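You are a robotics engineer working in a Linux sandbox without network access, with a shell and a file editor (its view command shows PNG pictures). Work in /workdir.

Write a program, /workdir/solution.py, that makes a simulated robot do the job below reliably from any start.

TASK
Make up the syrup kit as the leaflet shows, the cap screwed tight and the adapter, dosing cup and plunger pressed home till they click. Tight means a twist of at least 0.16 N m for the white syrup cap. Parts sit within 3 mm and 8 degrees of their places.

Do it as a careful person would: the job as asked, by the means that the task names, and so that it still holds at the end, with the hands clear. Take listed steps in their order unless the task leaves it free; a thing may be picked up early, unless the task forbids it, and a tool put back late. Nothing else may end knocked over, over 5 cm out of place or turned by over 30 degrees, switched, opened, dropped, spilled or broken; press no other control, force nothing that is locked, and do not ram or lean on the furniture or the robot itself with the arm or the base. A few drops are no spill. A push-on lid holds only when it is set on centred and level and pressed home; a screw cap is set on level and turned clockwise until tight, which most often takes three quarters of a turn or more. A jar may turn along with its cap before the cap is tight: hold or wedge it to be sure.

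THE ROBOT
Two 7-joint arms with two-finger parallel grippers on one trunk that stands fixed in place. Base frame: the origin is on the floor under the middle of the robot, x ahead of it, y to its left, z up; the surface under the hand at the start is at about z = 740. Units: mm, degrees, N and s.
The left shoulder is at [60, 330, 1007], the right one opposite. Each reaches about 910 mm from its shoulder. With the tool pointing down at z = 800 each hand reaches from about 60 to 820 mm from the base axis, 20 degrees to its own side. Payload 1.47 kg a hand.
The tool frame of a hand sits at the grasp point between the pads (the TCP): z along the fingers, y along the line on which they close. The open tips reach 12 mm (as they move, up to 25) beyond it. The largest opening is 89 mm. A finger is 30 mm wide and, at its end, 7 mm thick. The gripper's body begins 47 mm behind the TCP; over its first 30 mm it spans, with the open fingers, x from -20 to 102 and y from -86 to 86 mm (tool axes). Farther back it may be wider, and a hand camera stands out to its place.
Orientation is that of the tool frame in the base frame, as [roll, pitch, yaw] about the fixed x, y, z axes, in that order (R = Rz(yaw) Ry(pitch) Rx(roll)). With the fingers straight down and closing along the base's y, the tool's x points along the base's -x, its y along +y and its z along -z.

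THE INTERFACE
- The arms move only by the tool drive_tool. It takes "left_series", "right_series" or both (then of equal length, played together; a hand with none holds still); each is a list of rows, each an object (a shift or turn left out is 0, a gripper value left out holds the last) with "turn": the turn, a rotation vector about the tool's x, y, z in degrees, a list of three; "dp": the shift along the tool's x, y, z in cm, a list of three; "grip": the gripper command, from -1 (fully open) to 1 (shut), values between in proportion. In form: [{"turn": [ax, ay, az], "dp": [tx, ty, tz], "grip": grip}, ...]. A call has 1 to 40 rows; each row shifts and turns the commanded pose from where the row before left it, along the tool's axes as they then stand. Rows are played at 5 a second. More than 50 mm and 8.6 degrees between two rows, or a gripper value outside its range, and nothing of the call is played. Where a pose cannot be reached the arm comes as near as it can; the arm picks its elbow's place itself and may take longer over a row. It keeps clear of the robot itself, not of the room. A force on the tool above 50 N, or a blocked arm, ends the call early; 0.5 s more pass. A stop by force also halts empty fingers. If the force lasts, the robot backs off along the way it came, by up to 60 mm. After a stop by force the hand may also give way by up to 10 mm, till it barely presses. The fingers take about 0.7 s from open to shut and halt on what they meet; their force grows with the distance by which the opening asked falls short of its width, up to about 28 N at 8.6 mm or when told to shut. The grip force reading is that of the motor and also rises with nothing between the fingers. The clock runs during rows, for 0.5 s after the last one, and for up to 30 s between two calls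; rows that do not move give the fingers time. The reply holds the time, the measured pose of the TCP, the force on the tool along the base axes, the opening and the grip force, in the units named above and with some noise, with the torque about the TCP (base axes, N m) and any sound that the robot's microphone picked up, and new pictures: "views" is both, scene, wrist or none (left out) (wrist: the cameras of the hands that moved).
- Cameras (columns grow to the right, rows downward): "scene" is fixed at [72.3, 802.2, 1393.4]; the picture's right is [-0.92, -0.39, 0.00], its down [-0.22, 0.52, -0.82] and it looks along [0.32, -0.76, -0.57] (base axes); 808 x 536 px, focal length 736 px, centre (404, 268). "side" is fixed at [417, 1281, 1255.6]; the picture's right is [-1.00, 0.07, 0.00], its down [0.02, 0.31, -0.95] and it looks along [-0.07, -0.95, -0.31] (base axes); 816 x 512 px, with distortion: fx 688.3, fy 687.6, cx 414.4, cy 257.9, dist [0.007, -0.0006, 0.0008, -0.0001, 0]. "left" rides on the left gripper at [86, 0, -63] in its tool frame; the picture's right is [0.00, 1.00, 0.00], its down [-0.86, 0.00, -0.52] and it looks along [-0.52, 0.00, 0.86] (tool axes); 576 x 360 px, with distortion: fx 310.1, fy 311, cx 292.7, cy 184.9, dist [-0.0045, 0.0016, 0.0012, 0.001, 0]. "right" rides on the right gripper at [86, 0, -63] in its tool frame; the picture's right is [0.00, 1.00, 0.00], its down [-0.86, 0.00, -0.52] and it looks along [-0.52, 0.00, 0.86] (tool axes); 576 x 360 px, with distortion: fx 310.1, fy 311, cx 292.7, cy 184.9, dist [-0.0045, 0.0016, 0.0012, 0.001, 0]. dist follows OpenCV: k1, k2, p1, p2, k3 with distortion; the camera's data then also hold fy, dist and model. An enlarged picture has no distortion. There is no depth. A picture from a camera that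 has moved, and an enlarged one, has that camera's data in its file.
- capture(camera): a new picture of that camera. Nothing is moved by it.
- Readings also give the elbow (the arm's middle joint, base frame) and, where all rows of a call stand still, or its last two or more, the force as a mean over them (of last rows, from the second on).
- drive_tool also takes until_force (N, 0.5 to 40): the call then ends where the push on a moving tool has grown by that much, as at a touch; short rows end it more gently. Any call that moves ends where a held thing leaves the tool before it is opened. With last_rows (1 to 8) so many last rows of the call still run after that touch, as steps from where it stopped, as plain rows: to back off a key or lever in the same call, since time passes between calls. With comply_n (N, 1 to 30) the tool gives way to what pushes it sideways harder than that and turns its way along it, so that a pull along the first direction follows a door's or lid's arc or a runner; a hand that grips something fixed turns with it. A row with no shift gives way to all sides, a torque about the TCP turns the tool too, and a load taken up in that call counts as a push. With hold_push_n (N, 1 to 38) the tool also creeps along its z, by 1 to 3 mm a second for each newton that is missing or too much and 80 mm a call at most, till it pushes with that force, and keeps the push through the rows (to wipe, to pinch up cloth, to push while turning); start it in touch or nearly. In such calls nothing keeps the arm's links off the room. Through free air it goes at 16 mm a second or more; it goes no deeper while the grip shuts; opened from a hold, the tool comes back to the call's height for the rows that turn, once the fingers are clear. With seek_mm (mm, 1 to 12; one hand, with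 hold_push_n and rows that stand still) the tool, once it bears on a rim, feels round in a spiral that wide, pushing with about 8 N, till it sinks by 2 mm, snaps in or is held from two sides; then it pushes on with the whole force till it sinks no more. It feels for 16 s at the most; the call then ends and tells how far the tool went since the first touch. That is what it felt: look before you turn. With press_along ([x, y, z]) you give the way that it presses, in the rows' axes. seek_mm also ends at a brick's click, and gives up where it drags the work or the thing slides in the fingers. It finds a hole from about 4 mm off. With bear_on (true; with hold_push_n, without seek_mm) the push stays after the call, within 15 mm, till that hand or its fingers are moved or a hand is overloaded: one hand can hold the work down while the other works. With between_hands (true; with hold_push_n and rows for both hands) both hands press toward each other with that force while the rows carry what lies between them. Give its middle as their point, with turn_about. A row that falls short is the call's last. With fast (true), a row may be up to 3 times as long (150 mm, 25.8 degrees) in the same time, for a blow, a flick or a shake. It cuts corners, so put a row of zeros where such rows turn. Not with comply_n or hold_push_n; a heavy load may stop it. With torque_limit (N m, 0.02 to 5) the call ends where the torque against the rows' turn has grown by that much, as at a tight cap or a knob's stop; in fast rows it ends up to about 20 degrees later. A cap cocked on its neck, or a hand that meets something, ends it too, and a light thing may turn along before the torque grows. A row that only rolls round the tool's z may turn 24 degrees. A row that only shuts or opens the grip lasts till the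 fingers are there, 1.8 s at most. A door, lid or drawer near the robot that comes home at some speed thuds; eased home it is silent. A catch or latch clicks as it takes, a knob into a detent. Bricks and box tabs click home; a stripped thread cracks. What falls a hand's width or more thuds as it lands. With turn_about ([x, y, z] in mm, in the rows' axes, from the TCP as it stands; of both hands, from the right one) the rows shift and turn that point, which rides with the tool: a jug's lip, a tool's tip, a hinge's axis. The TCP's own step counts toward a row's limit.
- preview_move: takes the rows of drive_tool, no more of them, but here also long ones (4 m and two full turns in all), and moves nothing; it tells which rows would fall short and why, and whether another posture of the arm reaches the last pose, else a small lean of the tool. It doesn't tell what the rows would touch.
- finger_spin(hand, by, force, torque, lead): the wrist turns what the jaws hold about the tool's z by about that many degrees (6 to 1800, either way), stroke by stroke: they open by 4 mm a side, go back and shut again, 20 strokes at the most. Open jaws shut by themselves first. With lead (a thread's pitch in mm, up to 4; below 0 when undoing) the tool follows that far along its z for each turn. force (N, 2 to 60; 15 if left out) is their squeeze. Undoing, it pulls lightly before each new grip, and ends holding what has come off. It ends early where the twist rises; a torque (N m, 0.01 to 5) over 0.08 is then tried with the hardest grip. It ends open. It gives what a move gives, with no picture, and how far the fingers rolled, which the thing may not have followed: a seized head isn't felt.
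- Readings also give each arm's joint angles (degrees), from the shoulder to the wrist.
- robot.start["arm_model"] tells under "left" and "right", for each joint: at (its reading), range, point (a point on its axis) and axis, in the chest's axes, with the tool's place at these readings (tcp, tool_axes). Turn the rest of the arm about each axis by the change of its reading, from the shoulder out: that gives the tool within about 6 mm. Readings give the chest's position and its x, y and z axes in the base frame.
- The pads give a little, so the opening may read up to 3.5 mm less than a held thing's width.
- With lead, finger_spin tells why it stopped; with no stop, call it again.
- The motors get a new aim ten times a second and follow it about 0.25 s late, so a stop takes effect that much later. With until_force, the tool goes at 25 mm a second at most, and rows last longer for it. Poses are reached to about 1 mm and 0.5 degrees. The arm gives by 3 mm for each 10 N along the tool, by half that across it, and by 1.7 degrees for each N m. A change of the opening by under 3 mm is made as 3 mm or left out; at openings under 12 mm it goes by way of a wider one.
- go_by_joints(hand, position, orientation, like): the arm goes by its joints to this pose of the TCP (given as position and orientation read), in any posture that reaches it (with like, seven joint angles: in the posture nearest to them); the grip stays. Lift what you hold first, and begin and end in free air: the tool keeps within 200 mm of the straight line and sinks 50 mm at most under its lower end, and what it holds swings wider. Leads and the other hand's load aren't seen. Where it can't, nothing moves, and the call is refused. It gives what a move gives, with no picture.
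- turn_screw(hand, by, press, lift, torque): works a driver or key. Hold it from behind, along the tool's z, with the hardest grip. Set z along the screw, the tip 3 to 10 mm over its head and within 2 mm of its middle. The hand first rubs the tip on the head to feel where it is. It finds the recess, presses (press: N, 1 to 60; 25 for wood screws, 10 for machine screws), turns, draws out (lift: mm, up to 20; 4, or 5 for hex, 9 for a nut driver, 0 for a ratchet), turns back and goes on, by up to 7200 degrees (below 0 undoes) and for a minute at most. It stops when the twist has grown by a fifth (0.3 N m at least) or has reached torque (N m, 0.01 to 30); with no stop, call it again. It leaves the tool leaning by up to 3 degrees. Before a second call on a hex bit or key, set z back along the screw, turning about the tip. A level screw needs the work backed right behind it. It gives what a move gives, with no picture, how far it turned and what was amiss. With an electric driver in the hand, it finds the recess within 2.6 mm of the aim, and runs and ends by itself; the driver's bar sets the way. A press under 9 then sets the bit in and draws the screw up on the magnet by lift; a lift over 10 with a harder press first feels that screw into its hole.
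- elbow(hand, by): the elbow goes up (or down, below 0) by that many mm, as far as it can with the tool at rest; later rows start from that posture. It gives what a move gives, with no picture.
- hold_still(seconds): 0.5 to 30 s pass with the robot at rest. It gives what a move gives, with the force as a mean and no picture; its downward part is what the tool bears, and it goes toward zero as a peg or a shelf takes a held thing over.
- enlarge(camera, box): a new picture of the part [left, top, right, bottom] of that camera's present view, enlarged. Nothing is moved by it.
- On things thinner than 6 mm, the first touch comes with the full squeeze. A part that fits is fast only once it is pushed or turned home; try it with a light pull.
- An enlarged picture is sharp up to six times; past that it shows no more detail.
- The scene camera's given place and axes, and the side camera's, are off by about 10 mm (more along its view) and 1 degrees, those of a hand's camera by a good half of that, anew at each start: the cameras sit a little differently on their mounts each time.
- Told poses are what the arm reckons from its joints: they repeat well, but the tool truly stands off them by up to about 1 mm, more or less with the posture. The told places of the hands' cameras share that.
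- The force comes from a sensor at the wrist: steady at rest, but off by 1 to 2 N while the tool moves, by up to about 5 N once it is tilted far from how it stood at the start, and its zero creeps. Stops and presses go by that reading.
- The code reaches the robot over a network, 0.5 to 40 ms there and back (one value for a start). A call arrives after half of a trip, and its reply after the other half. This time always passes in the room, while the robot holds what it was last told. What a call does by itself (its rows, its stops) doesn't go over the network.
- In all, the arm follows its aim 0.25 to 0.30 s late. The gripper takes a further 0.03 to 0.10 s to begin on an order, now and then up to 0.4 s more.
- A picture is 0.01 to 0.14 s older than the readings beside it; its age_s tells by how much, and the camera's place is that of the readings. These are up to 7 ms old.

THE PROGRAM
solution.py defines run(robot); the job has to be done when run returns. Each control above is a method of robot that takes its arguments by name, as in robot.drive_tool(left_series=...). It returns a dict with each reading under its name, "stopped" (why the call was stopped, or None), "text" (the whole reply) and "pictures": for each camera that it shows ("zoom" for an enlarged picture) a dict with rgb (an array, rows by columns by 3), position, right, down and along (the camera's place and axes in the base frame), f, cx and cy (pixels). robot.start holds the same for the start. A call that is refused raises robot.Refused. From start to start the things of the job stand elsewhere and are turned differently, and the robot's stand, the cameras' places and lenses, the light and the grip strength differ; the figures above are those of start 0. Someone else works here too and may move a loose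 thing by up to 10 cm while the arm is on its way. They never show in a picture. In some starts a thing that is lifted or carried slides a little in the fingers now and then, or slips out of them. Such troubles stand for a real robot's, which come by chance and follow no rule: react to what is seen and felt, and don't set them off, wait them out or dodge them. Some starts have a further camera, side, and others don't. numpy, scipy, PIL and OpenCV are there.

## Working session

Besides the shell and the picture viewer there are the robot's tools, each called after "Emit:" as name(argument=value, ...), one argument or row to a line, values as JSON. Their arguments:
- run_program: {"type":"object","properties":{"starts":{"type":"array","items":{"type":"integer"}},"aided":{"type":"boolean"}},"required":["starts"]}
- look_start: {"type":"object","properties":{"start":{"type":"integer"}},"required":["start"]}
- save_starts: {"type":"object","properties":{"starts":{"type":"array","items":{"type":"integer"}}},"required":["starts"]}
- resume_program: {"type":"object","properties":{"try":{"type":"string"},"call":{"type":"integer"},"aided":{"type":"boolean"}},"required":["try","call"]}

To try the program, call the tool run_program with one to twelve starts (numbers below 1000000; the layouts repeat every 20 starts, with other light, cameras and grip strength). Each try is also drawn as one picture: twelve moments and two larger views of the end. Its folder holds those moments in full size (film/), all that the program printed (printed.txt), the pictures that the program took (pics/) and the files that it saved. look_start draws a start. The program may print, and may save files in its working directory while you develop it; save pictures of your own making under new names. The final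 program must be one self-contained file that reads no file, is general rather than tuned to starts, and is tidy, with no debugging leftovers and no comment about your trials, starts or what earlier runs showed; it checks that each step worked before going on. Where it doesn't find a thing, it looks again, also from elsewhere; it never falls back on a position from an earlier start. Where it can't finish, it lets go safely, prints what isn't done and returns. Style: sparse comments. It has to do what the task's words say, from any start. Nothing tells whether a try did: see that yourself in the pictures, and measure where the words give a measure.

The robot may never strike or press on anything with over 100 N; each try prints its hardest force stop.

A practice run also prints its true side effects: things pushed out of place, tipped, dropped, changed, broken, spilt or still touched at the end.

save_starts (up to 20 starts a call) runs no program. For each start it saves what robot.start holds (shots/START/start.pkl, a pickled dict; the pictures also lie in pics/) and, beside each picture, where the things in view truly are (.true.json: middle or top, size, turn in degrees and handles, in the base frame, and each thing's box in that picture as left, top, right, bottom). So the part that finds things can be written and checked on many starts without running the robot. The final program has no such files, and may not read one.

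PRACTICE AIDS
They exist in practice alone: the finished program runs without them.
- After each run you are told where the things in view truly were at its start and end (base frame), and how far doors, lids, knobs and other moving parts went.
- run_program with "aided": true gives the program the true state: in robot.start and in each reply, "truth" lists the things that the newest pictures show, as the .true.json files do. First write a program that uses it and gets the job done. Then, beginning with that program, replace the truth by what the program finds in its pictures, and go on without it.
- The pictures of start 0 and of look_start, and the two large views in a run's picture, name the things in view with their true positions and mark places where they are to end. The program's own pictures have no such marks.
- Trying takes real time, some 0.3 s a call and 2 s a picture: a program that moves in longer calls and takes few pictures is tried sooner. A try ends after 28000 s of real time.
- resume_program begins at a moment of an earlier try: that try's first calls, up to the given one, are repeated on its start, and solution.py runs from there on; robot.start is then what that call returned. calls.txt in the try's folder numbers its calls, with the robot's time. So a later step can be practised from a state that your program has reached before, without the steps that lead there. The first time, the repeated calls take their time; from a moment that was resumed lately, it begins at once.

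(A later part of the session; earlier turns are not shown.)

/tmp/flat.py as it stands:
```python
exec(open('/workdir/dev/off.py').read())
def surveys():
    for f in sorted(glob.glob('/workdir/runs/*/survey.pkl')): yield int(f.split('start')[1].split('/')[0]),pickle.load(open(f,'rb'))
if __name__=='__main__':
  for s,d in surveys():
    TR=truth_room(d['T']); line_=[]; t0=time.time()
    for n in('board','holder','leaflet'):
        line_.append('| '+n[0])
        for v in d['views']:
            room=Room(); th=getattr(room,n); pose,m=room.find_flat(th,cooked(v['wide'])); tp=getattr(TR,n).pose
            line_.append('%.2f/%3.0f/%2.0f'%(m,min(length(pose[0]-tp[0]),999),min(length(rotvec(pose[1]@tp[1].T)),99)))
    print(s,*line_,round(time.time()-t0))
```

```bash
cd /workdir; cat dev/p6_job.py dev/dbg.py dev/dbg2.py dev/c2.py dev/off.py
```

```text
# ---------------------------------------------------------------- the job

ROLLS = rot(np.outer(np.arange(0, 360, 15), UP))
Reach = namedtuple('Reach', 'worth rotation joints')
Plan = namedtuple('Plan', 'arm hold width opening pick place goal')


class Job:
    def __init__(self, robot):
        room = self.room = Room()
        self.arms = left, right = Arm(robot, 'left', room), Arm(robot, 'right', room)
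        left.other, right.other = right, left
        self.eyes = Surveyor(room, self.arms)
        self.to_do = list(room.parts)

    def reach(self, arm, pose, hold, opening, rise=None, ignore=()):
        """The best way for the hand to have a part at that pose, and the posture from which to go there."""
        R = pose[1] @ ROLLS @ hold[1].T
        R = R[R[:, 2, 2] < -0.35]
        if not len(R):
            return None
        positions = pose[0] - R @ hold[0]
        near, reached = arm.postures(positions, R)
        far, too = arm.chain.inverse(positions + (rise * UP if rise else -65 * R[:, :, 2]), R, near)
        gap, room = arm.clearance(near, opening, ignore), arm.clearance(far, opening, ignore)
        crossing = np.maximum(-arm.chain.side * (positions - 200 * R[:, :, 2])[:, 1], 0)
        strain = (np.abs(near[:, 4]) / 15 + np.maximum(np.abs(near[:, 6]) - 110, 0) / 10 + np.abs(near[:, 6]) / 100
                  + np.maximum(70 - near[:, 3], 0) / 6 + np.maximum(25 - arm.chain.room(far), 0) / 4 + crossing / 70
                  + 2 * ((R @ CAMERA_AXES)[:, 2, 2] > -0.5))
        worth = np.where(reached & too & (gap > 1) & (room > 8), np.minimum(gap, 10) + np.minimum(room, 45) / 6 - strain, -np.inf)
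        best = worth.argmax()
        return Reach(worth[best], R[best], far[best]) if np.isfinite(worth[best]) else None

    def picks(self, part, steepest):
        """The possible ways to pick a part up with the fingers slanting no more than that to its axis, the best first."""
        picks = []
        for slant, hold, width in part.holds(self.room.level):
            for arm in self.arms if slant <= steepest else ():
                for spare in 14, 6:
                    pick = self.reach(arm, part.pose, hold, width + spare, ignore=[part])
                    if pick:
                        pick = pick._replace(worth=pick.worth + spare / 3 - slant / 15)
                        picks.append(Plan(arm, hold, width, width + spare, pick, None, None))
                        break
        return sorted(picks, key=lambda plan: -plan.pick.worth)[:10]

    def complete(self, picks, part, goal):
        """The best of the picks with which the part can be brought to the goal."""
        plans = [plan._replace(place=self.reach(plan.arm, goal, plan.hold, plan.width + 10, 70, [part])) for plan in picks]
        return max((plan for plan in plans if plan.place), key=lambda plan: plan.pick.worth + plan.place.worth, default=None)

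    def free_places(self, part):
        """Poses in which the part can be put down on the board: standing before lying, and near the holder."""
        room = self.room
        spots = room.board.point(lattice(np.arange(-100, 61, 40), np.arange(-270, 271, 45), [0]))
        gaps = np.min([thing.distance(spots + 10 * UP) for thing in room.things([room.board, part])], 0)
        spots = spots[np.argsort(np.linalg.norm(spots - room.holder.pose[0], axis=1) - 6 * np.minimum(gaps, 90))[:5]]
        standing = [] if part in (room.barrel, room.plunger) else [UP]
        for axis in standing + [unit(heading(yaw) + 0.09 * UP) for yaw in (180, 120, 240, 75, 285)]:
            for spot in spots:
                yield spot + axis * LEVEL * part.height / 2 + (part.drop(axis) + 8) * UP, upright(axis)

    def choose(self, part):
        """A plan that takes the part to its seat or, where that can't be done in one go, to a better place."""
        picks = self.picks(part, 68 if part.height > 50 else 0)
        plan = self.complete(picks, part, self.room.over_seat(part, self.room.seats[part].enough))
        if plan and plan.pick.worth > 3:
            return plan
        picks = self.picks(part, 180)
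        for goal in self.free_places(part):
            detour = self.complete(picks, part, goal)
            if detour and (not plan or detour.pick.worth > plan.pick.worth + 3):
                return detour._replace(goal=goal)
            if detour:
                break
        if not plan:
            raise Trouble(f'there is no way to take the {part.name}')
        return plan

    def pick_up(self, part):
        for _ in range(3):
            plan, before = self.choose(part), part.pose
            arm = plan.arm
            arm.other.park()
            arm.travel(plan.pick.joints)
            arm.grip(plan.opening)
            self.eyes.look(arm, part, 6)
            if length(part.pose[0] - before[0]) < 5 and angle(part.pose[1][:, 2], before[1][:, 2]) < 8:
                break
        axis = part.pose[1][:, 2] if angle(part.pose[1][:, 2], UP) > 4 else UP
        R = align(plan.pick.rotation @ plan.hold[1][:, 2], axis) @ plan.pick.rotation
        arm.settle(part.pose[0] - 24 * R[:, 2], R, plan.hold[0], 0.5)
        goal = part.pose[0] - R @ plan.hold[0]
        if arm.move(goal, R, step=5, until_force=5) and length(arm.pose[0] - goal) > 2.5:
            raise Trouble(f'the fingers met something beside the {part.name}')
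        arm.hold = relative(arm.pose, (part.pose[0], upright(axis)))
        seen = self.eyes.look_in_hand(arm, part)
        if not seen or length(part.point((PADS - arm.hold[0]) @ arm.hold[1], seen) - PADS) > 4:
            raise Trouble(f'the {part.name} has moved')
        if not -4.5 < arm.grip(0) - plan.width < 1.5:
            raise Trouble(f'the fingers did not shut on the {part.name}')
        arm.part, arm.hold, part.pose = part, (arm.hold[0] * [1, 0, 1], arm.hold[1]), None
        arm.shift(30 * UP, step=6)
        return plan

    def lift(self, arm):
        """Lifts the part in the hand above everything else."""
        tallest = max(np.vstack(thing.hulls())[:, 2].max() for thing in self.room.things([self.room.leaflet]))
        spheres = placed(arm.pose, arm.load)
        rise = tallest + 15 - (spheres[:, 2] - spheres[:, 3]).min()
        for share in 1, 0.5:
            if rise > 5 and arm.can_move(share * rise * UP):
                arm.shift(share * rise * UP, step=15)
                break

    def carry(self, arm, goal, above):
        """Takes the part in the hand to that far above the goal."""
        way = self.reach(arm, goal, arm.hold, arm.opening + 10, above)
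        if not way:
            raise Trouble(f'there is no way to bring the {arm.part.name} to its place')
        self.lift(arm)
        arm.travel(way.joints)

    def let_go(self, arm, opening=None):
        arm.part = None
        arm.grip(opening or arm.opening + 12)
        arm.shift(-30 * arm.pose[1][:, 2], step=8)
        for by in -35 * arm.pose[1][:, 2], 35 * UP:
            if arm.can_move(by):
                arm.shift(by)
                break

    def put_down(self, arm, goal):
        part = arm.part
        self.carry(arm, goal, 45)
        arm.settle(goal[0] + 4 * UP, align(arm.pose[1] @ arm.hold[1][:, 2], goal[1][:, 2]) @ arm.pose[1], arm.hold[0], 1)
        arm.shift(-22 * UP, step=3, until_force=3)
        part.pose = compose(arm.pose, arm.hold)
        self.let_go(arm)

    def set_in(self, arm, part):
        """Lowers the part in the hand into its seat."""
        room, seat = self.room, self.room.seats[part]
        self.carry(arm, room.over_seat(part, seat.enough), seat.enough + (30 if part is room.bottle else 50))
        self.eyes.look(arm, seat.base, 0.1 if seat.base is room.holder else 1)
        arm.hold = self.eyes.look_in_hand(arm, part) or arm.hold
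        mouth, end = seat.base.point(seat.mouth), part.point(-part.height * UP, arm.hold)
        R = align(arm.pose[1] @ arm.hold[1][:, 2], UP) @ arm.pose[1]

        def depth():
            return (mouth - arm.pose[0] - arm.pose[1] @ end)[2]

        arm.settle(mouth + 3 * UP, R, end)
        touched = arm.shift((depth() - min(seat.depth + 4, 45)) * UP, step=2, until_force=3)
        if depth() < seat.enough:
            arm.play([{}] * 3, hold_push_n=8, seek_mm=3.5, press_along=(-UP @ arm.pose[1]).tolist())
        if depth() < seat.enough or not touched and part is not room.plunger:
            raise Trouble(f'the {part.name} did not go into its place')

    def install(self, part):
        room = self.room
        for _ in range(4):
            plan = self.pick_up(part)
            arm = plan.arm
            if not plan.goal:
                break
            self.lift(arm)
            arm.hold = self.eyes.look_in_hand(arm, part) or arm.hold
            self.put_down(arm, plan.goal)
            self.eyes.look(arm, part, 6)
        else:
            raise Trouble(f'the {part.name} could not be brought into a good position')
        for last in False, False, True:
            try:
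                self.set_in(arm, part)
                break
            except Trouble:
                if last or not arm.part:
                    raise
                self.lift(arm)
                self.eyes.find_holder(arm)
        pose, arm.part = compose(arm.pose, arm.hold), None
        if part is room.cap:
            self.screw(arm, 6)
        self.let_go(arm)
        home = room.over_seat(part, room.seats[part].depth)
        part.pose = pose if part is room.plunger else (home[0] + UP, home[1])
        self.eyes.look(arm, part, 3)
        room.kit.append(part)

    def hover(self, part, hold, opening):
        """Brings a hand over a part of the kit; returns the arm."""
        ways = [(arm, self.reach(arm, (part.pose[0], np.eye(3)), hold, opening, ignore=[part])) for arm in self.arms]
        ways = [(arm, way) for arm, way in ways if way]
        if not ways:
            raise Trouble(f'there is no way to reach the {part.name}')
        arm, way = max(ways, key=lambda pair: pair[1].worth + 5 * (length(pair[0].pose[0] - part.pose[0]) < 150))
        arm.other.park()
        arm.travel(way.joints)
        arm.grip(opening)
        return arm

    def press(self, part):
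        """Presses a part with the shut fingertips till it clicks."""
        room, tips = self.room, finger_reach(0) * UP
        arm = self.hover(part, (tips + UP, downward(0)), 0)
        self.eyes.look(arm, part, 2)
        home = room.over_seat(part, room.seats[part].depth)[0]
        arm.settle(part.pose[0] + 4 * UP, align(arm.pose[1][:, 2], -UP) @ arm.pose[1], tips, 0.5)
        if arm.move(arm.pose[0] * LEVEL + (home + tips - 4) * UP, step=2, until_force=4):
            spot = arm.pose[0]
            for force in 6, 12, 18, 24, 30, 36:
                if not room.clicks:
                    arm.bear(force, spot)
        arm.ease_off()
        arm.shift(65 * UP)
        if not room.clicks:
            raise Trouble(f'the {part.name} did not click')
        part.pose = part.pose[0] * LEVEL + home * UP, part.pose[1]

    def screw(self, arm, push):
        """One clockwise stroke with the cap in the fingers; returns its angle if the twist ended it, else None."""
        spot, before = arm.pose[0], arm.joints[6]
        for force in np.arange(6, push + 1, 6):
            arm.bear(force, spot)
        rows = int(min(160 + arm.chain.side * arm.joints[6], 320) / 8)
        stopped = arm.play([{'turn': [0, 0, 8]}] * max(rows, 1), hold_push_n=push, torque_limit=TWIST, bear_on=True,
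                           turn_about=arm.hold[0].tolist())
        tight = stopped and 'torque' in arm.reply['stopped']
        arm.ease_off()
        return abs(arm.joints[6] - before) if tight else None

    def tighten(self, cap):
        """Turns the cap stroke by stroke; pushing down on it keeps the bottle from turning along."""
        _, hold, width = next(cap.holds(self.room.level))
        arm, turned = self.hover(cap, hold, width + 14), None
        for push in 24, 24, 24, 30, 30, 30:
            arm.travel(np.append(arm.joints[:6], arm.chain.side * 160))
            self.eyes.look(arm, cap, 1)
            R = align(arm.pose[1][:, 2], -UP) @ arm.pose[1]
            arm.settle(cap.pose[0] + 16 * UP, R, hold[0], 0.3)
            arm.move(cap.pose[0] - R @ hold[0], R, step=5, until_force=5)
            if abs(arm.grip(0) - width + 1) > 2.5:
                raise Trouble('the fingers did not shut on the cap')
            arm.hold = hold
            turned = self.screw(arm, push)
            self.let_go(arm, width + 14)
            if turned is not None and turned < 45:
                return
        raise Trouble('the cap did not come tight')

    def free_hands(self):
        """Puts down whatever is held, and takes the hands out of the way."""
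        for arm in self.arms:
            if arm.part:
                self.lift(arm)
                self.eyes.find_holder(arm)
                goals = (goal for goal in self.free_places(arm.part) if self.reach(arm, goal, arm.hold, arm.opening + 10, 45))
                self.put_down(arm, next(goals, compose(arm.pose, arm.hold)))
            elif arm.pose[0][2] < 930:
                self.let_go(arm)
        for arm in sorted(self.arms, key=lambda arm: -abs(arm.pose[0][1])):
            arm.park()

    def work(self):
        """Does the steps that are left, beginning with a fresh look at everything."""
        room = self.room
        self.free_hands()
        if not self.eyes.ready:
            self.eyes.find_fixtures()
        self.eyes.survey(self.to_do)
        while self.to_do:
            part = self.to_do[0]
            if part not in room.kit:
                room.clicks = 0
                self.install(part)
            if part is room.cap:
                self.tighten(part)
            elif part in (room.adapter, room.cup, room.plunger):
                self.press(part)
            self.to_do.pop(0)


def run(robot):
    job = Job(robot)
    for step, tries in (job.work, 10), (job.free_hands, 3):
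        for _ in range(tries):
            try:
                step()
                break
            except (Trouble, robot.Refused) as trouble:
                print('Setback:', trouble)
    print('Not done: ' + ', '.join(part.name for part in job.to_do) if job.to_do else 'The kit is made up.')
import pickle, os, time
np.set_printoptions(precision=2, suppress=True, linewidth=170)
_call=Arm.call
VERB=[False]
def _logged(self, control, **a):
    try: return _call(self,control,**a)
    finally: _show(self,control)
def _show(self,control):
    r=self.reply; h=self.hand
    extra=[l for l in r['text'].split('\n') if not l.startswith(('time','left_','right_','chest','left joints','right joints','stops so far'))]
    extra=[e.replace('the force on the tool changed by as much as was asked','FORCE').replace('stopped in row','stop').replace(' hand)',')').split('; the commanded')[0] for e in extra]
    if VERB[0] or extra: print('    ',h[0],control[:5],'t',r['time'],r[h+'_position'],'F',r[h+'_force'],'Tz',r[h+'_torque'][2],'w',r[h+'_width'],*extra)
Arm.call=_logged
KNOWN={}
def truth(r):
    KNOWN.update({t['name'].split()[-1]:t for t in r.get('truth',[])}); return dict(KNOWN)
def true_pose(n,t):
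    c=np.array(t['centre'],float); R=rot([0,0,t['yaw']])@rot([t['tilt'],0,0])
    if n=='board': return np.r_[c[:2],748],rot([0,0,t['yaw']+90])
    if n=='holder': return c+18*R[:,2],R
    if n=='leaflet':
        Z=rot([0,0,t['yaw']]); return c*[1,1,0]+[0,0,740]+Z@[0,-96,0],Z@rot([62,0,0])
    return c+R[:,2]*t['size'][2]/2,upright(R[:,2])
def truth_room(T,room=None):
    room=room or Room()
    for n,t in T.items():
        if hasattr(room,n): getattr(room,n).pose=true_pose(n,t)
    room.stands.pose=room.board.pose
    return room
def arms_for(robot,room):
    L,R=Arm(robot,'left',room),Arm(robot,'right',room); L.other,R.other=R,L
    return L,R
def dump(name,o): pickle.dump(o,open(name+'.pkl','wb'))
def rgb_of(v): return np.clip(np.exp(v.shade)-9.5,0,255).astype('u1')
def raw(v): return dict(rgb=rgb_of(v),position=v.told[0],right=v.told[1][:,0],down=v.told[1][:,1],along=v.told[1][:,2],f=v.focal[0],fy=v.focal[1],cx=v.centre[0]+.5,cy=v.centre[1]+.5,screen=v.screen,mount=np.r_[(v.eye-v.told[0])@v.told[1],rotvec(v.told[1].T@v.axes)])
def cooked(d,mount=None): return View(d,d['mount'] if mount is None else mount,d['screen'])
DATA=[]; ROBOT=[]
def now_truth(): return dict(KNOWN)
class Tap:
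    def __init__(s,r): s._r=r; s.start=r.start; s.Refused=r.Refused; truth(r.start); s.n=0
    def __getattr__(s,k):
        f=getattr(s._r,k)
        def g(**a):
            try: r=f(**a)
            except s.Refused as e: print('    refused',k,str(e)[:120]); raise
            s.n+=1; truth(r); return r
        return g
def state(room): return {t.name:t.pose for t in room.things()}
def err(name,pose):
    if name not in KNOWN or pose is None: return ''
    t=true_pose(name,KNOWN[name]); return 'err %s %.1f'%(pose[0]-t[0],angle(pose[1][:,2],t[1][:,2]))
VIEWS=[]
_cu=Arm.close_up
def _cu2(self,*a,**k):
    v=_cu(self,*a,**k); VIEWS.append(v); return v
Arm.close_up=_cu2
MER=[]; _se=Room.search
def _se2(self,*a,**k):
    r=_se(self,*a,**k); MER.append(r[1]); return r
Room.search=_se2
def wrap(cls,name):
    f=getattr(cls,name)
    def g(self,arm,th,*a):
        VIEWS.clear(); MER.clear(); st=state(self.room); hold=arm.hold; inh=name!='look'; start=compose(arm.pose,arm.hold) if inh else th.pose; r=None
        try:
            r=f(self,arm,th,*a); return r
        finally:
            pose=compose(arm.pose,r or hold) if inh else th.pose; sup=max(MER) if inh else r or 0
            DATA.append(dict(kind=name,name=th.name,views=[raw(v) for v in VIEWS],state=st,start=start,pose=pose,T=now_truth(),tool=arm.pose,hold=hold,args=a,kit=[k.name for k in self.room.kit],n=ROBOT[0].n,sup=sup,held=bool(arm.part)))
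            print('  #%d'%ROBOT[0].n,name,arm.hand[0],th.name,'sup %.2f'%sup,np.array(MER),'moved',(r or hold)[0]-hold[0] if inh else pose[0]-start[0],'%.1f'%angle(pose[1][:,2],start[1][:,2]),err(th.name,pose))
    setattr(cls,name,g)
wrap(Surveyor,'look'); wrap(Surveyor,'look_in_hand')
def logged(cls,name):
    f=getattr(cls,name)
    def g(self,*a,**k):
        print('#%d'%ROBOT[0].n,name,*[getattr(x,'name',getattr(x,'hand','')) for x in a]); r=f(self,*a,**k)
        if name in('screw','find_holder'): print('   ->',r,err('holder',self.room.holder.pose))
        return r
    setattr(cls,name,g)
for n in('pick_up','set_in','put_down','press','screw','tighten','free_hands'): logged(Job,n)
logged(Surveyor,'find_holder')
_cal=Surveyor.calibrate
def _cal2(self,arm):
    _cal(self,arm); print('mount',arm.mount,err('holder',self.room.holder.pose))
Surveyor.calibrate=_cal2
import sys,io,traceback
_run=run; JOB=[]; _ji=Job.__init__
def _ji2(self,r): _ji(self,r); JOB.append(self)
Job.__init__=_ji2
def run(robot):
    robot=Tap(robot); ROBOT.append(robot); out=sys.stdout; sys.stdout=buf=io.StringIO()
    try: _run(robot)
    except Exception: print('CRASH',traceback.format_exc()[-900:])
    finally:
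        sys.stdout=out; dump('data',DATA); open('log.txt','w').write(buf.getvalue()); t=buf.getvalue()
        print(*[l for l in t.splitlines() if l.startswith(('Setback','Not done','The kit','SURVEY'))],t[t.index('CRASH'):] if 'CRASH' in t else '',sep='\n')
def aided_survey(self,parts):
    room=self.room
    if self.rounds>3: raise Trouble('enough')
    for arm in self.lookouts():
        self.find_holder(arm)
        wide=arm.picture(); spots=room.spots(wide,[t for t in room.things([room.board]) if t not in parts])[:12]
        z=[raw(arm.close_up(s,65)) for s in spots]
        pl=room.board.point(room.PLUNGER_STAND); h=room.holder.pose[0]+40*UP
        DATA.append(dict(kind='survey',round=self.rounds,parts=[p.name for p in parts],hand=arm.hand,wide=raw(wide),spots=spots,zooms=z,stand=raw(arm.close_up(pl,50)) if wide.shows(pl) else None,kitview=raw(arm.close_up(h,80)),state=state(room),kit=[k.name for k in room.kit],T=now_truth()))
    for p in parts:
        p.pose=true_pose(p.name,KNOWN[p.name])
        if p in room.kit: room.kit.remove(p)
        s=room.seats[p]
        if s.base in room.kit and length((p.pose[0]-s.base.point(s.mouth))*LEVEL)<4: room.kit.append(p)
Surveyor.survey=aided_survey
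import glob,sys,json,os
for f in sorted(glob.glob('/workdir/dev/p[0-9]*.py'))+['/workdir/dev/dbg.py']: exec(compile(open(f).read(),f,'exec'))
class Rb:
    def __init__(s,st): s.start=st
def shot(s):
    T={}
    for f in glob.glob(f'/workdir/shots/{s}/pics/*.true.json'):
        for t in json.load(open(f))['things']: T[t['name'].split()[-1]]=t
    return pickle.load(open(f'/workdir/shots/{s}/start.pkl','rb')),T
def grid(ims,cols,w=None,out='/workdir/view/a.png'):
    if w: ims=[cv2.resize(i,(w,int(w*i.shape[0]/i.shape[1])),interpolation=cv2.INTER_AREA) for i in ims]
    H=max(i.shape[0] for i in ims); W=max(i.shape[1] for i in ims)
    ims=[np.pad(i,((0,H-i.shape[0]),(0,W-i.shape[1]),(0,0))) for i in ims]
    while len(ims)%cols: ims.append(np.zeros_like(ims[0]))
    cv2.imwrite(out,np.vstack([np.hstack(ims[i:i+cols]) for i in range(0,len(ims),cols)]))
def show(v,pts=None,text='',r=9):
    im=np.ascontiguousarray(rgb_of(v)[:,:,::-1])
    if pts is not None and len(pts):
        for p in v.project(pts):
            if np.abs(p).max()<5000: cv2.circle(im,(int(round(p[0]*8)),int(round(p[1]*8))),r,(0,255,0),-1,16,3)
    cv2.putText(im,text,(4,20),0,.7,(0,255,255),2,16)
    return im
```

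```bash
cd /workdir; cat /tmp/rp.py /tmp/dv.py /tmp/ov.py; ls runs | tail -60; ls /tmp/*.py; ls; ls shots | head -50
```

```text
exec(open('/tmp/dv.py').read().split("if __name__")[0])
from multiprocessing import Pool
cv2.setNumThreads(1)
def replay(a):
    f,d=a; room=room_of(d); room.kit=[getattr(room,k) for k in d['kit']]; th=getattr(room,d['name']); V=[cooked(v) for v in d['views']]
    if not V: return None
    if d['kind']=='look': pose,s=room.measure(th,V,*d['args'])
    else:
        h,s=room.measure_held(th,V[0],d['tool'],d['hold']); pose=h and compose(d['tool'],h)
    pose=pose or d['start']; t=true_pose(th.name,d['T'][th.name]); H=th.height if th.name!='holder' else 0
    mid=lambda p:p[0]-p[1][:,2]*H/2
    mv=(th.point([0,0,-H],pose)-th.point([0,0,-H],d['start']))@(d['tool'][1] if d['kind']!='look' else np.eye(3))
    txt='%s #%d %s %s %.2f>%.2f err %s %.1f end moved %s %.1f'%(f.split('/')[-2][:3]+'_'+f.split('start')[1].split('/')[0],d.get('n',0),'held' if d.get('held') else 'pre ' if d['kind']!='look' else 'look',th.name[:4],d.get('sup',0),s,(mid(pose)-mid(t)).round(1),angle(pose[1][:,2],t[1][:,2]),mv.round(1),angle(pose[1][:,2],d['start'][1][:,2]))
    return txt,s,[show(v,room.seen(th)(pose,v)[:,0],txt[:12]+' %.2f'%s,11) for v in V]
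if __name__=='__main__':
    J=[(f,d) for f in sorted(glob.glob('/workdir/runs/'+sys.argv[1]+'*/data.pkl')) for d in pickle.load(open(f,'rb')) if d.get('name') in sys.argv[2].split(',') and d['kind'].startswith('look')]
    with Pool(2) as P: R=[r for r in P.map(replay,J,1) if r]
    lim=float(sys.argv[3]) if len(sys.argv)>3 else 2
    print('\n'.join(r[0] for r in R if r[1]<lim)); print('mean',np.mean([r[1] for r in R]),len(R))
    grid([i for r in sorted(R,key=lambda r:r[1]) for i in r[2]][:12],4,480)
exec(open('/workdir/dev/off.py').read())
def room_of(d):
    room=Room()
    for n,p in d['state'].items(): getattr(room,n).pose=p
    return room
def overlay(d,k,pose=None,text=None):
    room=room_of(d); th=getattr(room,d['name']); v=cooked(d['views'][k])
    return show(v,room.seen(th)(pose or d['pose'],v)[:,0],text or d['kind']+' '+d['name'],11)
if __name__=='__main__':
    D=pickle.load(open(glob.glob('/workdir/runs/%s*/data.pkl'%sys.argv[1])[0],'rb')); ims=[]
    for d in D:
        if d['kind']!='survey' and (len(sys.argv)<3 or d['name'] in sys.argv[2:]):
            ims+=[overlay(d,k) for k in range(len(d['views']))]
    grid(ims,4,480)
exec(open('/tmp/dv.py').read().split("if __name__")[0])
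ims=[]
for a in sys.argv[2:]:
    s,ns=a.split(':'); D=pickle.load(open(glob.glob('/workdir/runs/%s_start%s/data.pkl'%(sys.argv[1],s))[0],'rb'))
    for d in D:
        if str(d.get('n')) in ns.split(',') and d['kind']!='survey': ims+=[overlay(d,k,text='%s #%d'%(s,d['n'])) for k in range(len(d['views']))]
grid(ims,3 if len(ims)<10 else 4,640 if len(ims)<10 else 480)
002_start0
003_start12
004_start12
005_start12
006_start12
007_start12
008_start12
009_start12
010_start12
011_start12
012_start12
013_start12
014_start12
015_start12
016_start12
017_start12
018_start12
019_start12
020_start12
021_start12
022_start20
022_start21
023_start22
023_start23
023_start24
023_start25
023_start26
023_start28
023_start30
023_start31
023_start34
023_start38
024_start12
025_start12
026_start12
027_start12
028_start12
029_start12
029_start42
029_start45
029_start47
030_start43
030_start45
030_start47
030_start52
031_start43
031_start45
031_start47
031_start50
031_start52
031_start55
/tmp/a.py
/tmp/c.py
/tmp/d.py
/tmp/dv.py
/tmp/flat.py
/tmp/fp.py
/tmp/g.py
/tmp/hold.py
/tmp/k.py
/tmp/lay.py
/tmp/lf.py
/tmp/mont.py
/tmp/ov.py
/tmp/park.py
/tmp/pl.py
/tmp/pr.py
/tmp/prof.py
/tmp/rp.py
/tmp/sh.py
/tmp/sheet.py
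/tmp/sp.py
/tmp/t.py
/tmp/t1.py
/tmp/t2.py
/tmp/t3.py
/tmp/t4.py
/tmp/tab.py
/tmp/top.py
__pycache__
dev
pics
runs
shots
solution.py
start0
view
0
1
10
11
12
13
14
15
16
17
18
19
2
3
4
5
6
7
8
9
```

View /workdir/start0/pics/000_scene.png

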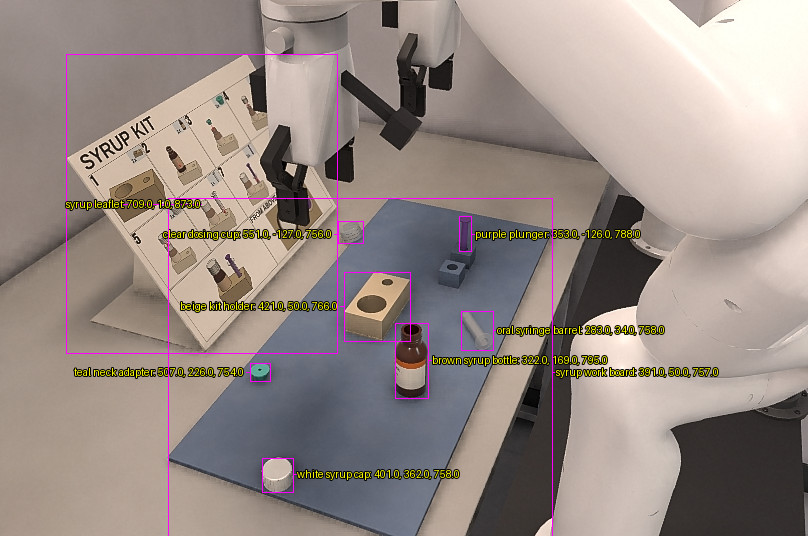

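```bash
cd /workdir; ls runs/031_start50 runs/031_start50/film; cat runs/031_start50/log.txt | cut -c1-220 | head -150; cat /tmp/fp.py; cat /tmp/sp.py
```

```text
runs/031_start50:
calls.txt
data.pkl
film
film.png
log.txt
pics
printed.txt
solution.py

runs/031_start50/film:
00_0s.png
01_26s.png
02_64s.png
03_91s.png
04_115s.png
05_147s.png
06_206s.png
07_256s.png
08_322s.png
09_401s.png
10_572s.png
11_651s.png
#0 free_hands
mount [-6.64 -4.03  0.16  0.03 -0.11 -0.58] err [ 0.53  0.07 -0.02] 0.0
mount [-0.3   1.18 -0.16 -0.22  0.77 -0.52] err [0.26 0.47 0.18] 0.0
#64 find_holder left
   -> True err [ 0.41 -0.41 -0.08] 0.2
#84 find_holder left
   -> True err [-1.1   0.39  0.52] 0.1
#107 find_holder right
   -> True err [-0.27  1.02 -0.42] 0.0
#126 pick_up bottle
  #134 look r bottle sup 0.85 [0.86 0.84] moved [0.2  0.36 1.31] 0.3 err [0.2  0.36 1.31] 0.3
  #140 look_in_hand r bottle sup 0.79 [0.79 0.79] moved [0.15 0.36 0.66] 0.3 err [0.76 0.31 1.05] 0.3
#142 set_in right bottle
  #150 look r holder sup 0.99 [0.97 1.  ] moved [ 0.42 -0.58  0.25] 0.1 err [ 0.15  0.43 -0.17] 0.0
  #152 look_in_hand r bottle sup 0.81 [0.81 0.81] moved [0.21 0.11 0.5 ] 0.1 err [ 0.5  -0.06  1.11] 0.1
     r drive t 163.1 [421.3, -168.1, 856.5] F [0.0, -0.1, 0.5] Tz 0.01 w 24.8 stop 20 (right): FORCE
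  #166 look r bottle sup 0.90 [0.89 0.91] moved [-0.24  0.31  0.36] 0.4 err [ 0.55 -0.27  1.2 ] 0.4
#166 pick_up adapter
  #175 look r adapter sup 0.96 [0.98 0.93] moved [ 0.28 -0.26  0.11] 0.6 err [ 0.28 -0.26  0.11] 0.6
  #179 look_in_hand r adapter sup 1.00 [1. 1.] moved [ 0.05  0.11 -0.17] 0.2 err [ 0.23 -0.36  0.48] 0.2
#181 set_in right adapter
  #189 look r bottle sup 0.88 [0.91 0.82] moved [ 0.01 -0.01  0.06] 0.0 err [ 0.57 -0.28  1.26] 0.4
  #191 look_in_hand r adapter sup 0.99 [0.99 0.99] moved [-0.33  0.15 -0.61] 0.9 err [-0.78 -0.66  0.03] 1.7
     r drive t 205.8 [421.3, -168.1, 872.0] F [-0.5, 0.0, 0.4] Tz 0.01 w 24.1 stop 7 (right): FORCE
  #205 look r adapter sup 0.92 [0.96 0.96] moved [-0.13  0.   -0.89] 0.6 err [ 0.44 -0.28 -0.32] 0.6
#205 press adapter
  #213 look r adapter sup 0.92 [0.94 0.93] moved [ 0.2   0.04 -0.  ] 0.1 err [ 0.64 -0.24 -0.33] 0.7
     r drive t 225.4 [421.2, -168.3, 874.0] F [-0.1, -0.2, 0.8] Tz 0.0 w 0.0 stop 5 (right): FORCE
     r drive t 231.7 [421.2, -168.4, 871.9] F [-0.9, 0.2, 23.7] Tz 0.0 w 0.0 heard: snap
#221 pick_up cap
  #230 look r cap sup 0.83 [0.85 0.47] moved [ 0.87 -0.53  0.67] 0.5 err [ 0.87 -0.53  0.67] 0.5
  #235 look_in_hand r cap sup 0.89 [0.86 0.89] moved [-0.07  0.3   0.07] 0.4 err [ 1.04 -0.8   0.91] 0.4
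#237 set_in right cap
  #246 look r adapter sup 0.94 [0.94 0.91] moved [ 0.8   0.35 -1.05] 0.2 err [-0.57  0.11  0.51] 0.5
  #248 look_in_hand r cap sup 0.95 [0.95 0.95] moved [-0.1   0.13 -0.32] 1.0 err [-0.51 -0.3   0.99] 1.5
     r drive t 271.1 [421.5, -168.4, 868.6] F [-0.1, -0.1, 0.7] Tz 0.0 w 31.2 stop 10 (right): FORCE
#253 screw right 
   -> None err [ 0.16 -0.19 -1.16] 0.0
  #265 look r cap sup 0.86 [0.87 0.88] moved [-0.89 -0.04  1.94] 0.1 err [0.55 0.07 0.65] 0.1
#265 tighten cap
  #274 look r cap sup 0.84 [0.9  0.78] moved [-0.17 -0.17 -0.1 ] 0.4 err [ 0.37 -0.1   0.55] 0.4
#280 screw right 
   -> None err [-0.01 -0.36 -1.26] 0.0
  #296 look r cap sup 0.85 [0.89 0.37] moved [ 0.93  0.55 -2.64] 0.1 err [ 0.31 -0.54 -0.09] 0.3
#302 screw right 
     r drive t 355.3 [421.7, -168.1, 856.6] F [-0.6, -0.6, 1.6] Tz 0.01 w 30.8 stop 11 (right): the torque grew by the amount asked
   -> 76.5 err [ 0.92  0.2  -3.9 ] 0.0
  #318 look r cap sup 0.84 [0.88 0.81] moved [ 1.52  0.26 -0.48] 0.4 err [-0.18 -0.28  0.43] 0.6
#324 screw right 
     r drive t 382.2 [422.5, -167.2, 853.6] F [-0.7, -0.4, 1.8] Tz 0.0 w 31.2 stop 6 (right): the torque grew by the amount asked
   -> 42.89999999999999 err [ 2.44 -0.54 -4.38] 0.0
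#333 pick_up cup
  #341 look r cup sup 0.80 [0.79 0.77] moved [ 0.51 -0.03 -1.41] 0.2 err [ 0.51 -0.03 -1.41] 0.2
  #348 look_in_hand r cup sup 0.92 [0.92 0.92] moved [ 0.36  0.49 -0.21] 0.3 err [ 0.79 -0.12 -1.  ] 0.3
#350 set_in right cup
  #358 look r cap sup 0.80 [0.82 0.49] moved [ 0.61 -0.22 -0.06] 0.5 err [0.43 0.5  0.38] 0.5
  #360 look_in_hand r cup sup 0.83 [0.83 0.82] moved [-1.15  0.37  0.11] 0.7 err [-0.89 -1.27 -2.62] 1.0
     r drive t 421.8 [424.1, -167.3, 883.8] F [0.2, 0.2, 0.1] Tz 0.01 w 34.5 stop 5 (right): FORCE
     r drive t 439.9 [424.0, -165.9, 866.1] F [0.6, -2.1, 9.1] Tz 0.0 w 34.8 the right tool went since the first touch: [-0.9, 1.0, -0.1]
  #375 look r cup sup 0.79 [0.78 0.88] moved [1.08 1.34 0.29] 0.4 err [ 0.51 -0.15 -1.33] 0.4
#375 press cup
  #383 look r cup sup 0.79 [0.81 0.75] moved [0.04 0.23 0.17] 0.1 err [ 0.55  0.08 -1.16] 0.4
     r drive t 461.8 [425.8, -166.4, 878.8] F [0.1, 0.0, 0.9] Tz 0.01 w 0.0 stop 4 (right): FORCE
     r drive t 466.5 [425.8, -166.7, 876.9] F [-0.8, 0.4, 19.0] Tz 0.0 w 0.0 heard: snap
#393 pick_up barrel
  #403 look r barrel sup 0.48 [0.38 0.35] moved [-4.7  -1.69  0.17] 1.5 err [-0.7  -0.69  0.17] 1.5
  #411 look r barrel sup 0.88 [0.87 0.87] moved [-0.91  0.06  0.75] 1.0 err [-1.61 -0.63  0.92] 2.3
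  #418 look_in_hand r barrel sup 0.91 [0.91 0.91] moved [-0.21  0.51 -0.12] 0.2 err [-1.75 -0.84  1.21] 2.3
#420 set_in right barrel
  #431 look r holder sup 0.89 [0.29 0.37] moved [0.28 1.77 4.58] 0.1 err [0.36 0.25 0.32] 0.1
  #433 look_in_hand r barrel sup 0.63 [0.59 0.63] moved [-0.27  0.2  -0.15] 0.1 err [ 0.55 -0.72  1.04] 1.1
     r drive t 519.9 [435.6, -238.2, 832.0] F [0.1, 1.0, 0.7] Tz 0.07 w 15.2 stop 8 (right): FORCE
     r drive t 538.4 [435.7, -239.4, 811.8] F [1.8, 4.4, 8.2] Tz 0.03 w 15.2 the right tool went since the first touch: [0.0, -1.1, 0.1]
  #448 look r barrel sup 0.99 [0.92 0.99] moved [-0.28  0.26 -0.33] 0.4 err [ 0.79 -0.41  0.94] 0.4
#448 pick_up plunger
  #457 look r plunger sup 0.92 [0.96 0.88] moved [0.38 0.47 0.27] 0.5 err [0.38 0.47 0.27] 0.5
  #464 look_in_hand r plunger sup 0.89 [0.87 0.89] moved [-0.43  0.71  0.47] 0.5 err [ 0.15 -0.24  0.1 ] 0.5
#466 set_in right plunger
  #474 look r barrel sup 0.95 [0.95 0.98] moved [-0.96  0.9  -0.33] 0.6 err [-0.17  0.49  0.61] 0.4
  #476 look_in_hand r plunger sup 0.83 [0.83 0.83] moved [-0.78  0.15  0.19] 0.8 err [-0.31 -0.78 -0.31] 1.6
  #490 look r plunger sup 0.00 [0.51 0.64] moved [0. 0. 0.] 0.0 err [ 1.32  0.46 19.48] 0.3
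Setback: the plunger is not where it was
#490 free_hands
#495 find_holder left
   -> True err [ 0.3  -0.78 -0.93] 0.4
#515 find_holder left
   -> False err [ 0.3  -0.78 -0.93] 0.4
#533 find_holder right
   -> True err [-0.37  0.46 -0.35] 0.0
#550 press plunger
  #558 look r plunger sup 0.99 [0.83 1.  ] moved [0.53 0.72 0.76] 0.4 err [0.53 0.72 0.76] 0.4
     r drive t 638.6 [419.0, -220.1, 868.9] F [0.1, 0.0, 1.5] Tz 0.01 w 0.0 stop 5 (right): FORCE
     r drive t 643.3 [418.8, -219.4, 867.1] F [-0.6, 0.1, 17.9] Tz 0.0 w 0.0 heard: snap
#566 free_hands
The kit is made up.
exec(open('/tmp/flat.py').read().split("if __name__")[0])
from multiprocessing import Pool
cv2.setNumThreads(1)
def one(a):
    s,d=a; TR=truth_room(d['T']); lines=[]; ims=[]
    # calibrate on the true holder (stands in for the real calibration)
    for v in d['views']:
        if 'holder' not in v['zoom']: continue
        room=Room(); V=cooked(v['zoom']['holder']); pose,m=room.search(room.holder,V,[TR.holder.pose],25,1.5,[5,5,.1,.1,.1,3],1)
        v['off']=pose[0]-TR.holder.pose[0]
    rng=np.random.default_rng(s)
    for v in d['views']:
        for n,z in v['zoom'].items():
            if n=='holder': continue
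            off=v.get('off',next((w['off'] for w in d['views'] if 'off' in w),np.zeros(3)))
            room=Room()
            for k in('board','holder','leaflet','stands'): getattr(room,k).pose=getattr(TR,k).pose
            z=dict(z); z['position']=z['position']-off; V=cooked(z); tp=getattr(TR,n); mid=tp.point([0,0,-tp.height/2]); spot=V.onto(V.project(mid),756)+np.r_[rng.normal(0,4,2),0]
            t0=time.time(); res=[room.find_part(p,V,spot) for p in room.parts]; k=[p.name for p in room.parts].index(n)
            pose=res[k][0]; ms=[r[1] for r in res]
            lines.append('%d %-7s '%(s,n)+' '.join('%.2f'%m+'*'*(i==k) for i,m in enumerate(ms))+'  err %.1f %.0f'%(length(pose[0]-tp.pose[0]),angle(pose[1][:,2],tp.pose[1][:,2]))+' t%.1f'%(time.time()-t0)+(' WRONG' if np.argmax(ms)!=k else ''))
            ims.append((n,show(V,room.parts[k].outline(pose,V.eye)[:,0],'%d %.2f'%(s,ms[k]))))
    return lines,ims
if __name__=='__main__':
    S=[x for x in surveys() if len(sys.argv)<2 or str(x[0]) in sys.argv[1:]]
    with Pool(2) as P: out=P.map(one,S,1)
    L=[l for o in out for l in o[0]]
    print('\n'.join(sorted((l for l in L if ' plunger' not in l),key=lambda l:l.split()[1])))
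    pickle.dump([i for o in out for i in o[1]],open('/tmp/ims.pkl','wb'))
exec(open('/tmp/flat.py').read().split("if __name__")[0])
ims=[]
want=[int(a) for a in sys.argv[1:]]
for s,d in surveys():
    TR=truth_room(d['T']); t0=time.time(); out=[]
    best={p.name:[] for p in TR.parts}; nf=[]
    for v in d['views']:
        V=cooked(v['wide']); known=[TR.holder,TR.leaflet,TR.stands]
        S=TR.spots(V,known); f=0; px=V.project(S)
        hit=np.zeros(len(S),bool)
        for p in TR.parts:
            if p.pose is None: continue
            h=p.hulls()[0]
            if not V.shows(h).mean()>.6: best[p.name].append('.'); continue
            hull=cv2.convexHull(V.project(h).astype(np.float32))
            dist=np.array([cv2.pointPolygonTest(hull,tuple(map(float,q)),True) for q in px])
            k=np.flatnonzero(dist>-8); hit[k]=True
            best[p.name].append(str(k[0]) if len(k) else 'X')
        nf.append((~hit).sum())
        if s in want:
            im=show(V,S[hit],str(s),24)
            for q in px[~hit]: cv2.circle(im,q.astype(int).tolist(),4,(0,0,255),1)
            ims.append(im)
    print(s,*[n[:3]+':'+','.join(b) for n,b in best.items()],'false',*nf,round(time.time()-t0,1))
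if ims: grid(ims,2 if len(ims)==4 else 4,None if len(ims)==4 else 480)
```

```bash
cd /workdir; export OMP_NUM_THREADS=1; python3 /tmp/rp.py 031 plunger; grep -n -A40 "pick_up plunger" runs/031_start45/log.txt | cut -c1-200 | head -70
```

```text
031_45 #676 look plun 0.89>0.89 err [ 0.6  0.1 -0.5] 0.5 end moved [ 1.   0.2 -0.5] 0.5
031_45 #683 pre  plun 0.86>0.85 err [-0.2 -0.  -1. ] 0.3 end moved [-0.6 -0.3  0.5] 0.3
031_45 #695 held plun 0.86>0.81 err [-0.3 -0.8 -1.8] 0.4 end moved [-1.1  0.4  2.2] 0.4
031_45 #715 held plun 0.89>0.64 err [-3.5 -1.7 -5.4] 3.9 end moved [6.8 2.4 0.7] 8.1
031_45 #735 held plun 0.95>0.76 err [-3.4 -2.  -4.3] 2.4 end moved [-0.3 -0.5 -0.5] 0.5
031_45 #806 look plun 0.00>0.19 err [-1.   3.8  0.5] 8.6 end moved [ 0.8 -1.9  1. ] 8.6
031_50 #457 look plun 0.92>0.92 err [0.6 0.7 0.3] 0.5 end moved [0.8 1.  0.3] 0.5
031_50 #464 pre  plun 0.89>0.88 err [-0.1  0.   0.1] 0.5 end moved [-0.7  0.1  0.2] 0.5
031_50 #476 held plun 0.83>0.86 err [-1.  -0.3 -0.3] 1.2 end moved [-0.9 -1.2  0. ] 0.7
031_50 #490 look plun 0.00>0.46 err [ 3.3  2.1 20.5] 0.3 end moved [1.7 1.4 1. ] 0.4
031_50 #558 look plun 0.99>0.99 err [0.6 1.  0.8] 0.4 end moved [0.7 1.2 0.8] 0.4
031_52 #622 look plun 0.89>0.88 err [-0.1  0.2  0. ] 0.5 end moved [0.2 0.2 0. ] 0.5
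031_52 #629 pre  plun 0.88>0.86 err [-1.6 -0.3 -0.4] 0.7 end moved [-1.7 -0.3  0.5] 0.7
031_52 #641 held plun 0.89>0.88 err [-0.5 -1.  -0.5] 0.6 end moved [-1.4  0.1  0.3] 0.4
031_52 #655 look plun 0.50>0.44 err [ 5.3  4.3 17.1] 0.5 end moved [ 6.1  4.7 -1.6] 0.5
031_52 #663 look plun 0.00>0.35 err [ 7.6  9.5 20. ] 1.7 end moved [0.3 2.6 1.1] 0.3
031_52 #742 look plun 0.96>0.96 err [-0.6 -0.8 -0.4] 0.7 end moved [-0.8 -1.2 -0.4] 0.7
mean 0.7425724766618571 17
106:#665 pick_up plunger
107-  #676 look r plunger sup 0.89 [0.92 0.88] moved [ 0.27 -0.1  -0.49] 0.5 err [ 0.27 -0.1  -0.49] 0.5
108-  #683 look_in_hand r plunger sup 0.86 [0.81 0.86] moved [-0.1  -0.26  0.74] 0.3 err [ 0.07  0.05 -0.94] 0.3
109-#685 set_in right plunger
110-  #693 look r barrel sup 0.94 [0.94 0.78] moved [-0.38 -0.31  0.06] 0.4 err [ 0.1  -0.28 -0.15] 0.3
111-  #695 look_in_hand r plunger sup 0.86 [0.52 0.86] moved [-2.45 -0.02  3.75] 2.2 err [-1.57 -1.21 -3.04] 2.2
112-     r drive t 721.9 [512.8, -14.6, 925.4] F [0.0, -0.5, 1.5] Tz 0.0 w 17.6 stop 6 (right): FORCE
113-     r drive t 739.0 [514.6, -8.9, 922.2] F [-1.5, 0.0, 7.5] Tz 0.02 w 17.6 the right tool went since the first touch: [0.3, 5.1, -2.9]
114-#702 find_holder right
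115-   -> True err [ 0.43 -0.21 -0.76] 0.1
116-#705 set_in right plunger
117-  #713 look r barrel sup 0.87 [0.81 0.9 ] moved [ 3.76  3.79 -0.5 ] 0.7 err [-0.16  1.57 -0.73] 5.2
118-  #715 look_in_hand r plunger sup 0.89 [0.75 0.89] moved [-0.48  0.   -1.41] 3.4 err [-2.43 -1.46 -3.09] 1.6
119-     r drive t 755.4 [518.7, -11.1, 923.1] F [0.1, -0.4, 1.2] Tz 0.0 w 17.6 stop 6 (right): FORCE
120-     r drive t 772.5 [519.9, -9.6, 920.8] F [-0.7, -0.7, 7.7] Tz 0.0 w 17.6 the right tool went since the first touch: [0.7, 1.0, -2.0]
121-#722 find_holder right
122-   -> True err [ 0.35 -0.57 -0.85] 0.1
123-#725 set_in right plunger
124-  #733 look r barrel sup 0.86 [0.81 0.89] moved [ 3.73  4.13 -0.37] 0.3 err [-0.24  1.56 -0.68] 5.2
125-  #735 look_in_hand r plunger sup 0.95 [0.91 0.95] moved [-0.38 -0.02 -1.46] 0.3 err [-2.5  -2.58 -3.3 ] 2.0
126-     r drive t 789.2 [519.1, -11.4, 921.5] F [0.0, -0.2, 1.5] Tz -0.01 w 17.6 stop 6 (right): FORCE
127-     r drive t 806.4 [519.7, -10.0, 918.9] F [-0.8, -1.6, 9.2] Tz -0.02 w 17.6 the right tool went since the first touch: [0.5, 1.2, -2.4]
128-Setback: the plunger did not go into its place
129-#741 free_hands
130-#742 find_holder right
131-   -> True err [ 0.36 -0.19 -0.73] 0.1
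132-#745 put_down right 
133-#759 find_holder left
134-   -> False err [ 0.36 -0.19 -0.73] 0.1
135-#775 find_holder right
136-   -> True err [ 0.59  0.81 -0.48] 0.2
137:#794 pick_up plunger
138-  #806 look l plunger sup 0.00 [0.09 0.19] moved [0. 0. 0.] 0.0 err [0. 0. 0.] 0.0
139-Setback: the plunger is not where it was
140-#806 free_hands
141-Setback: enough
142-#812 free_hands
143-Setback: enough
144-#812 free_hands
145-Setback: enough
146-#812 free_hands
147-Setback: enough
148-#812 free_hands
149-Setback: enough
150-#812 free_hands
151-Setback: enough
152-#812 free_hands
153-Not done: plunger
```

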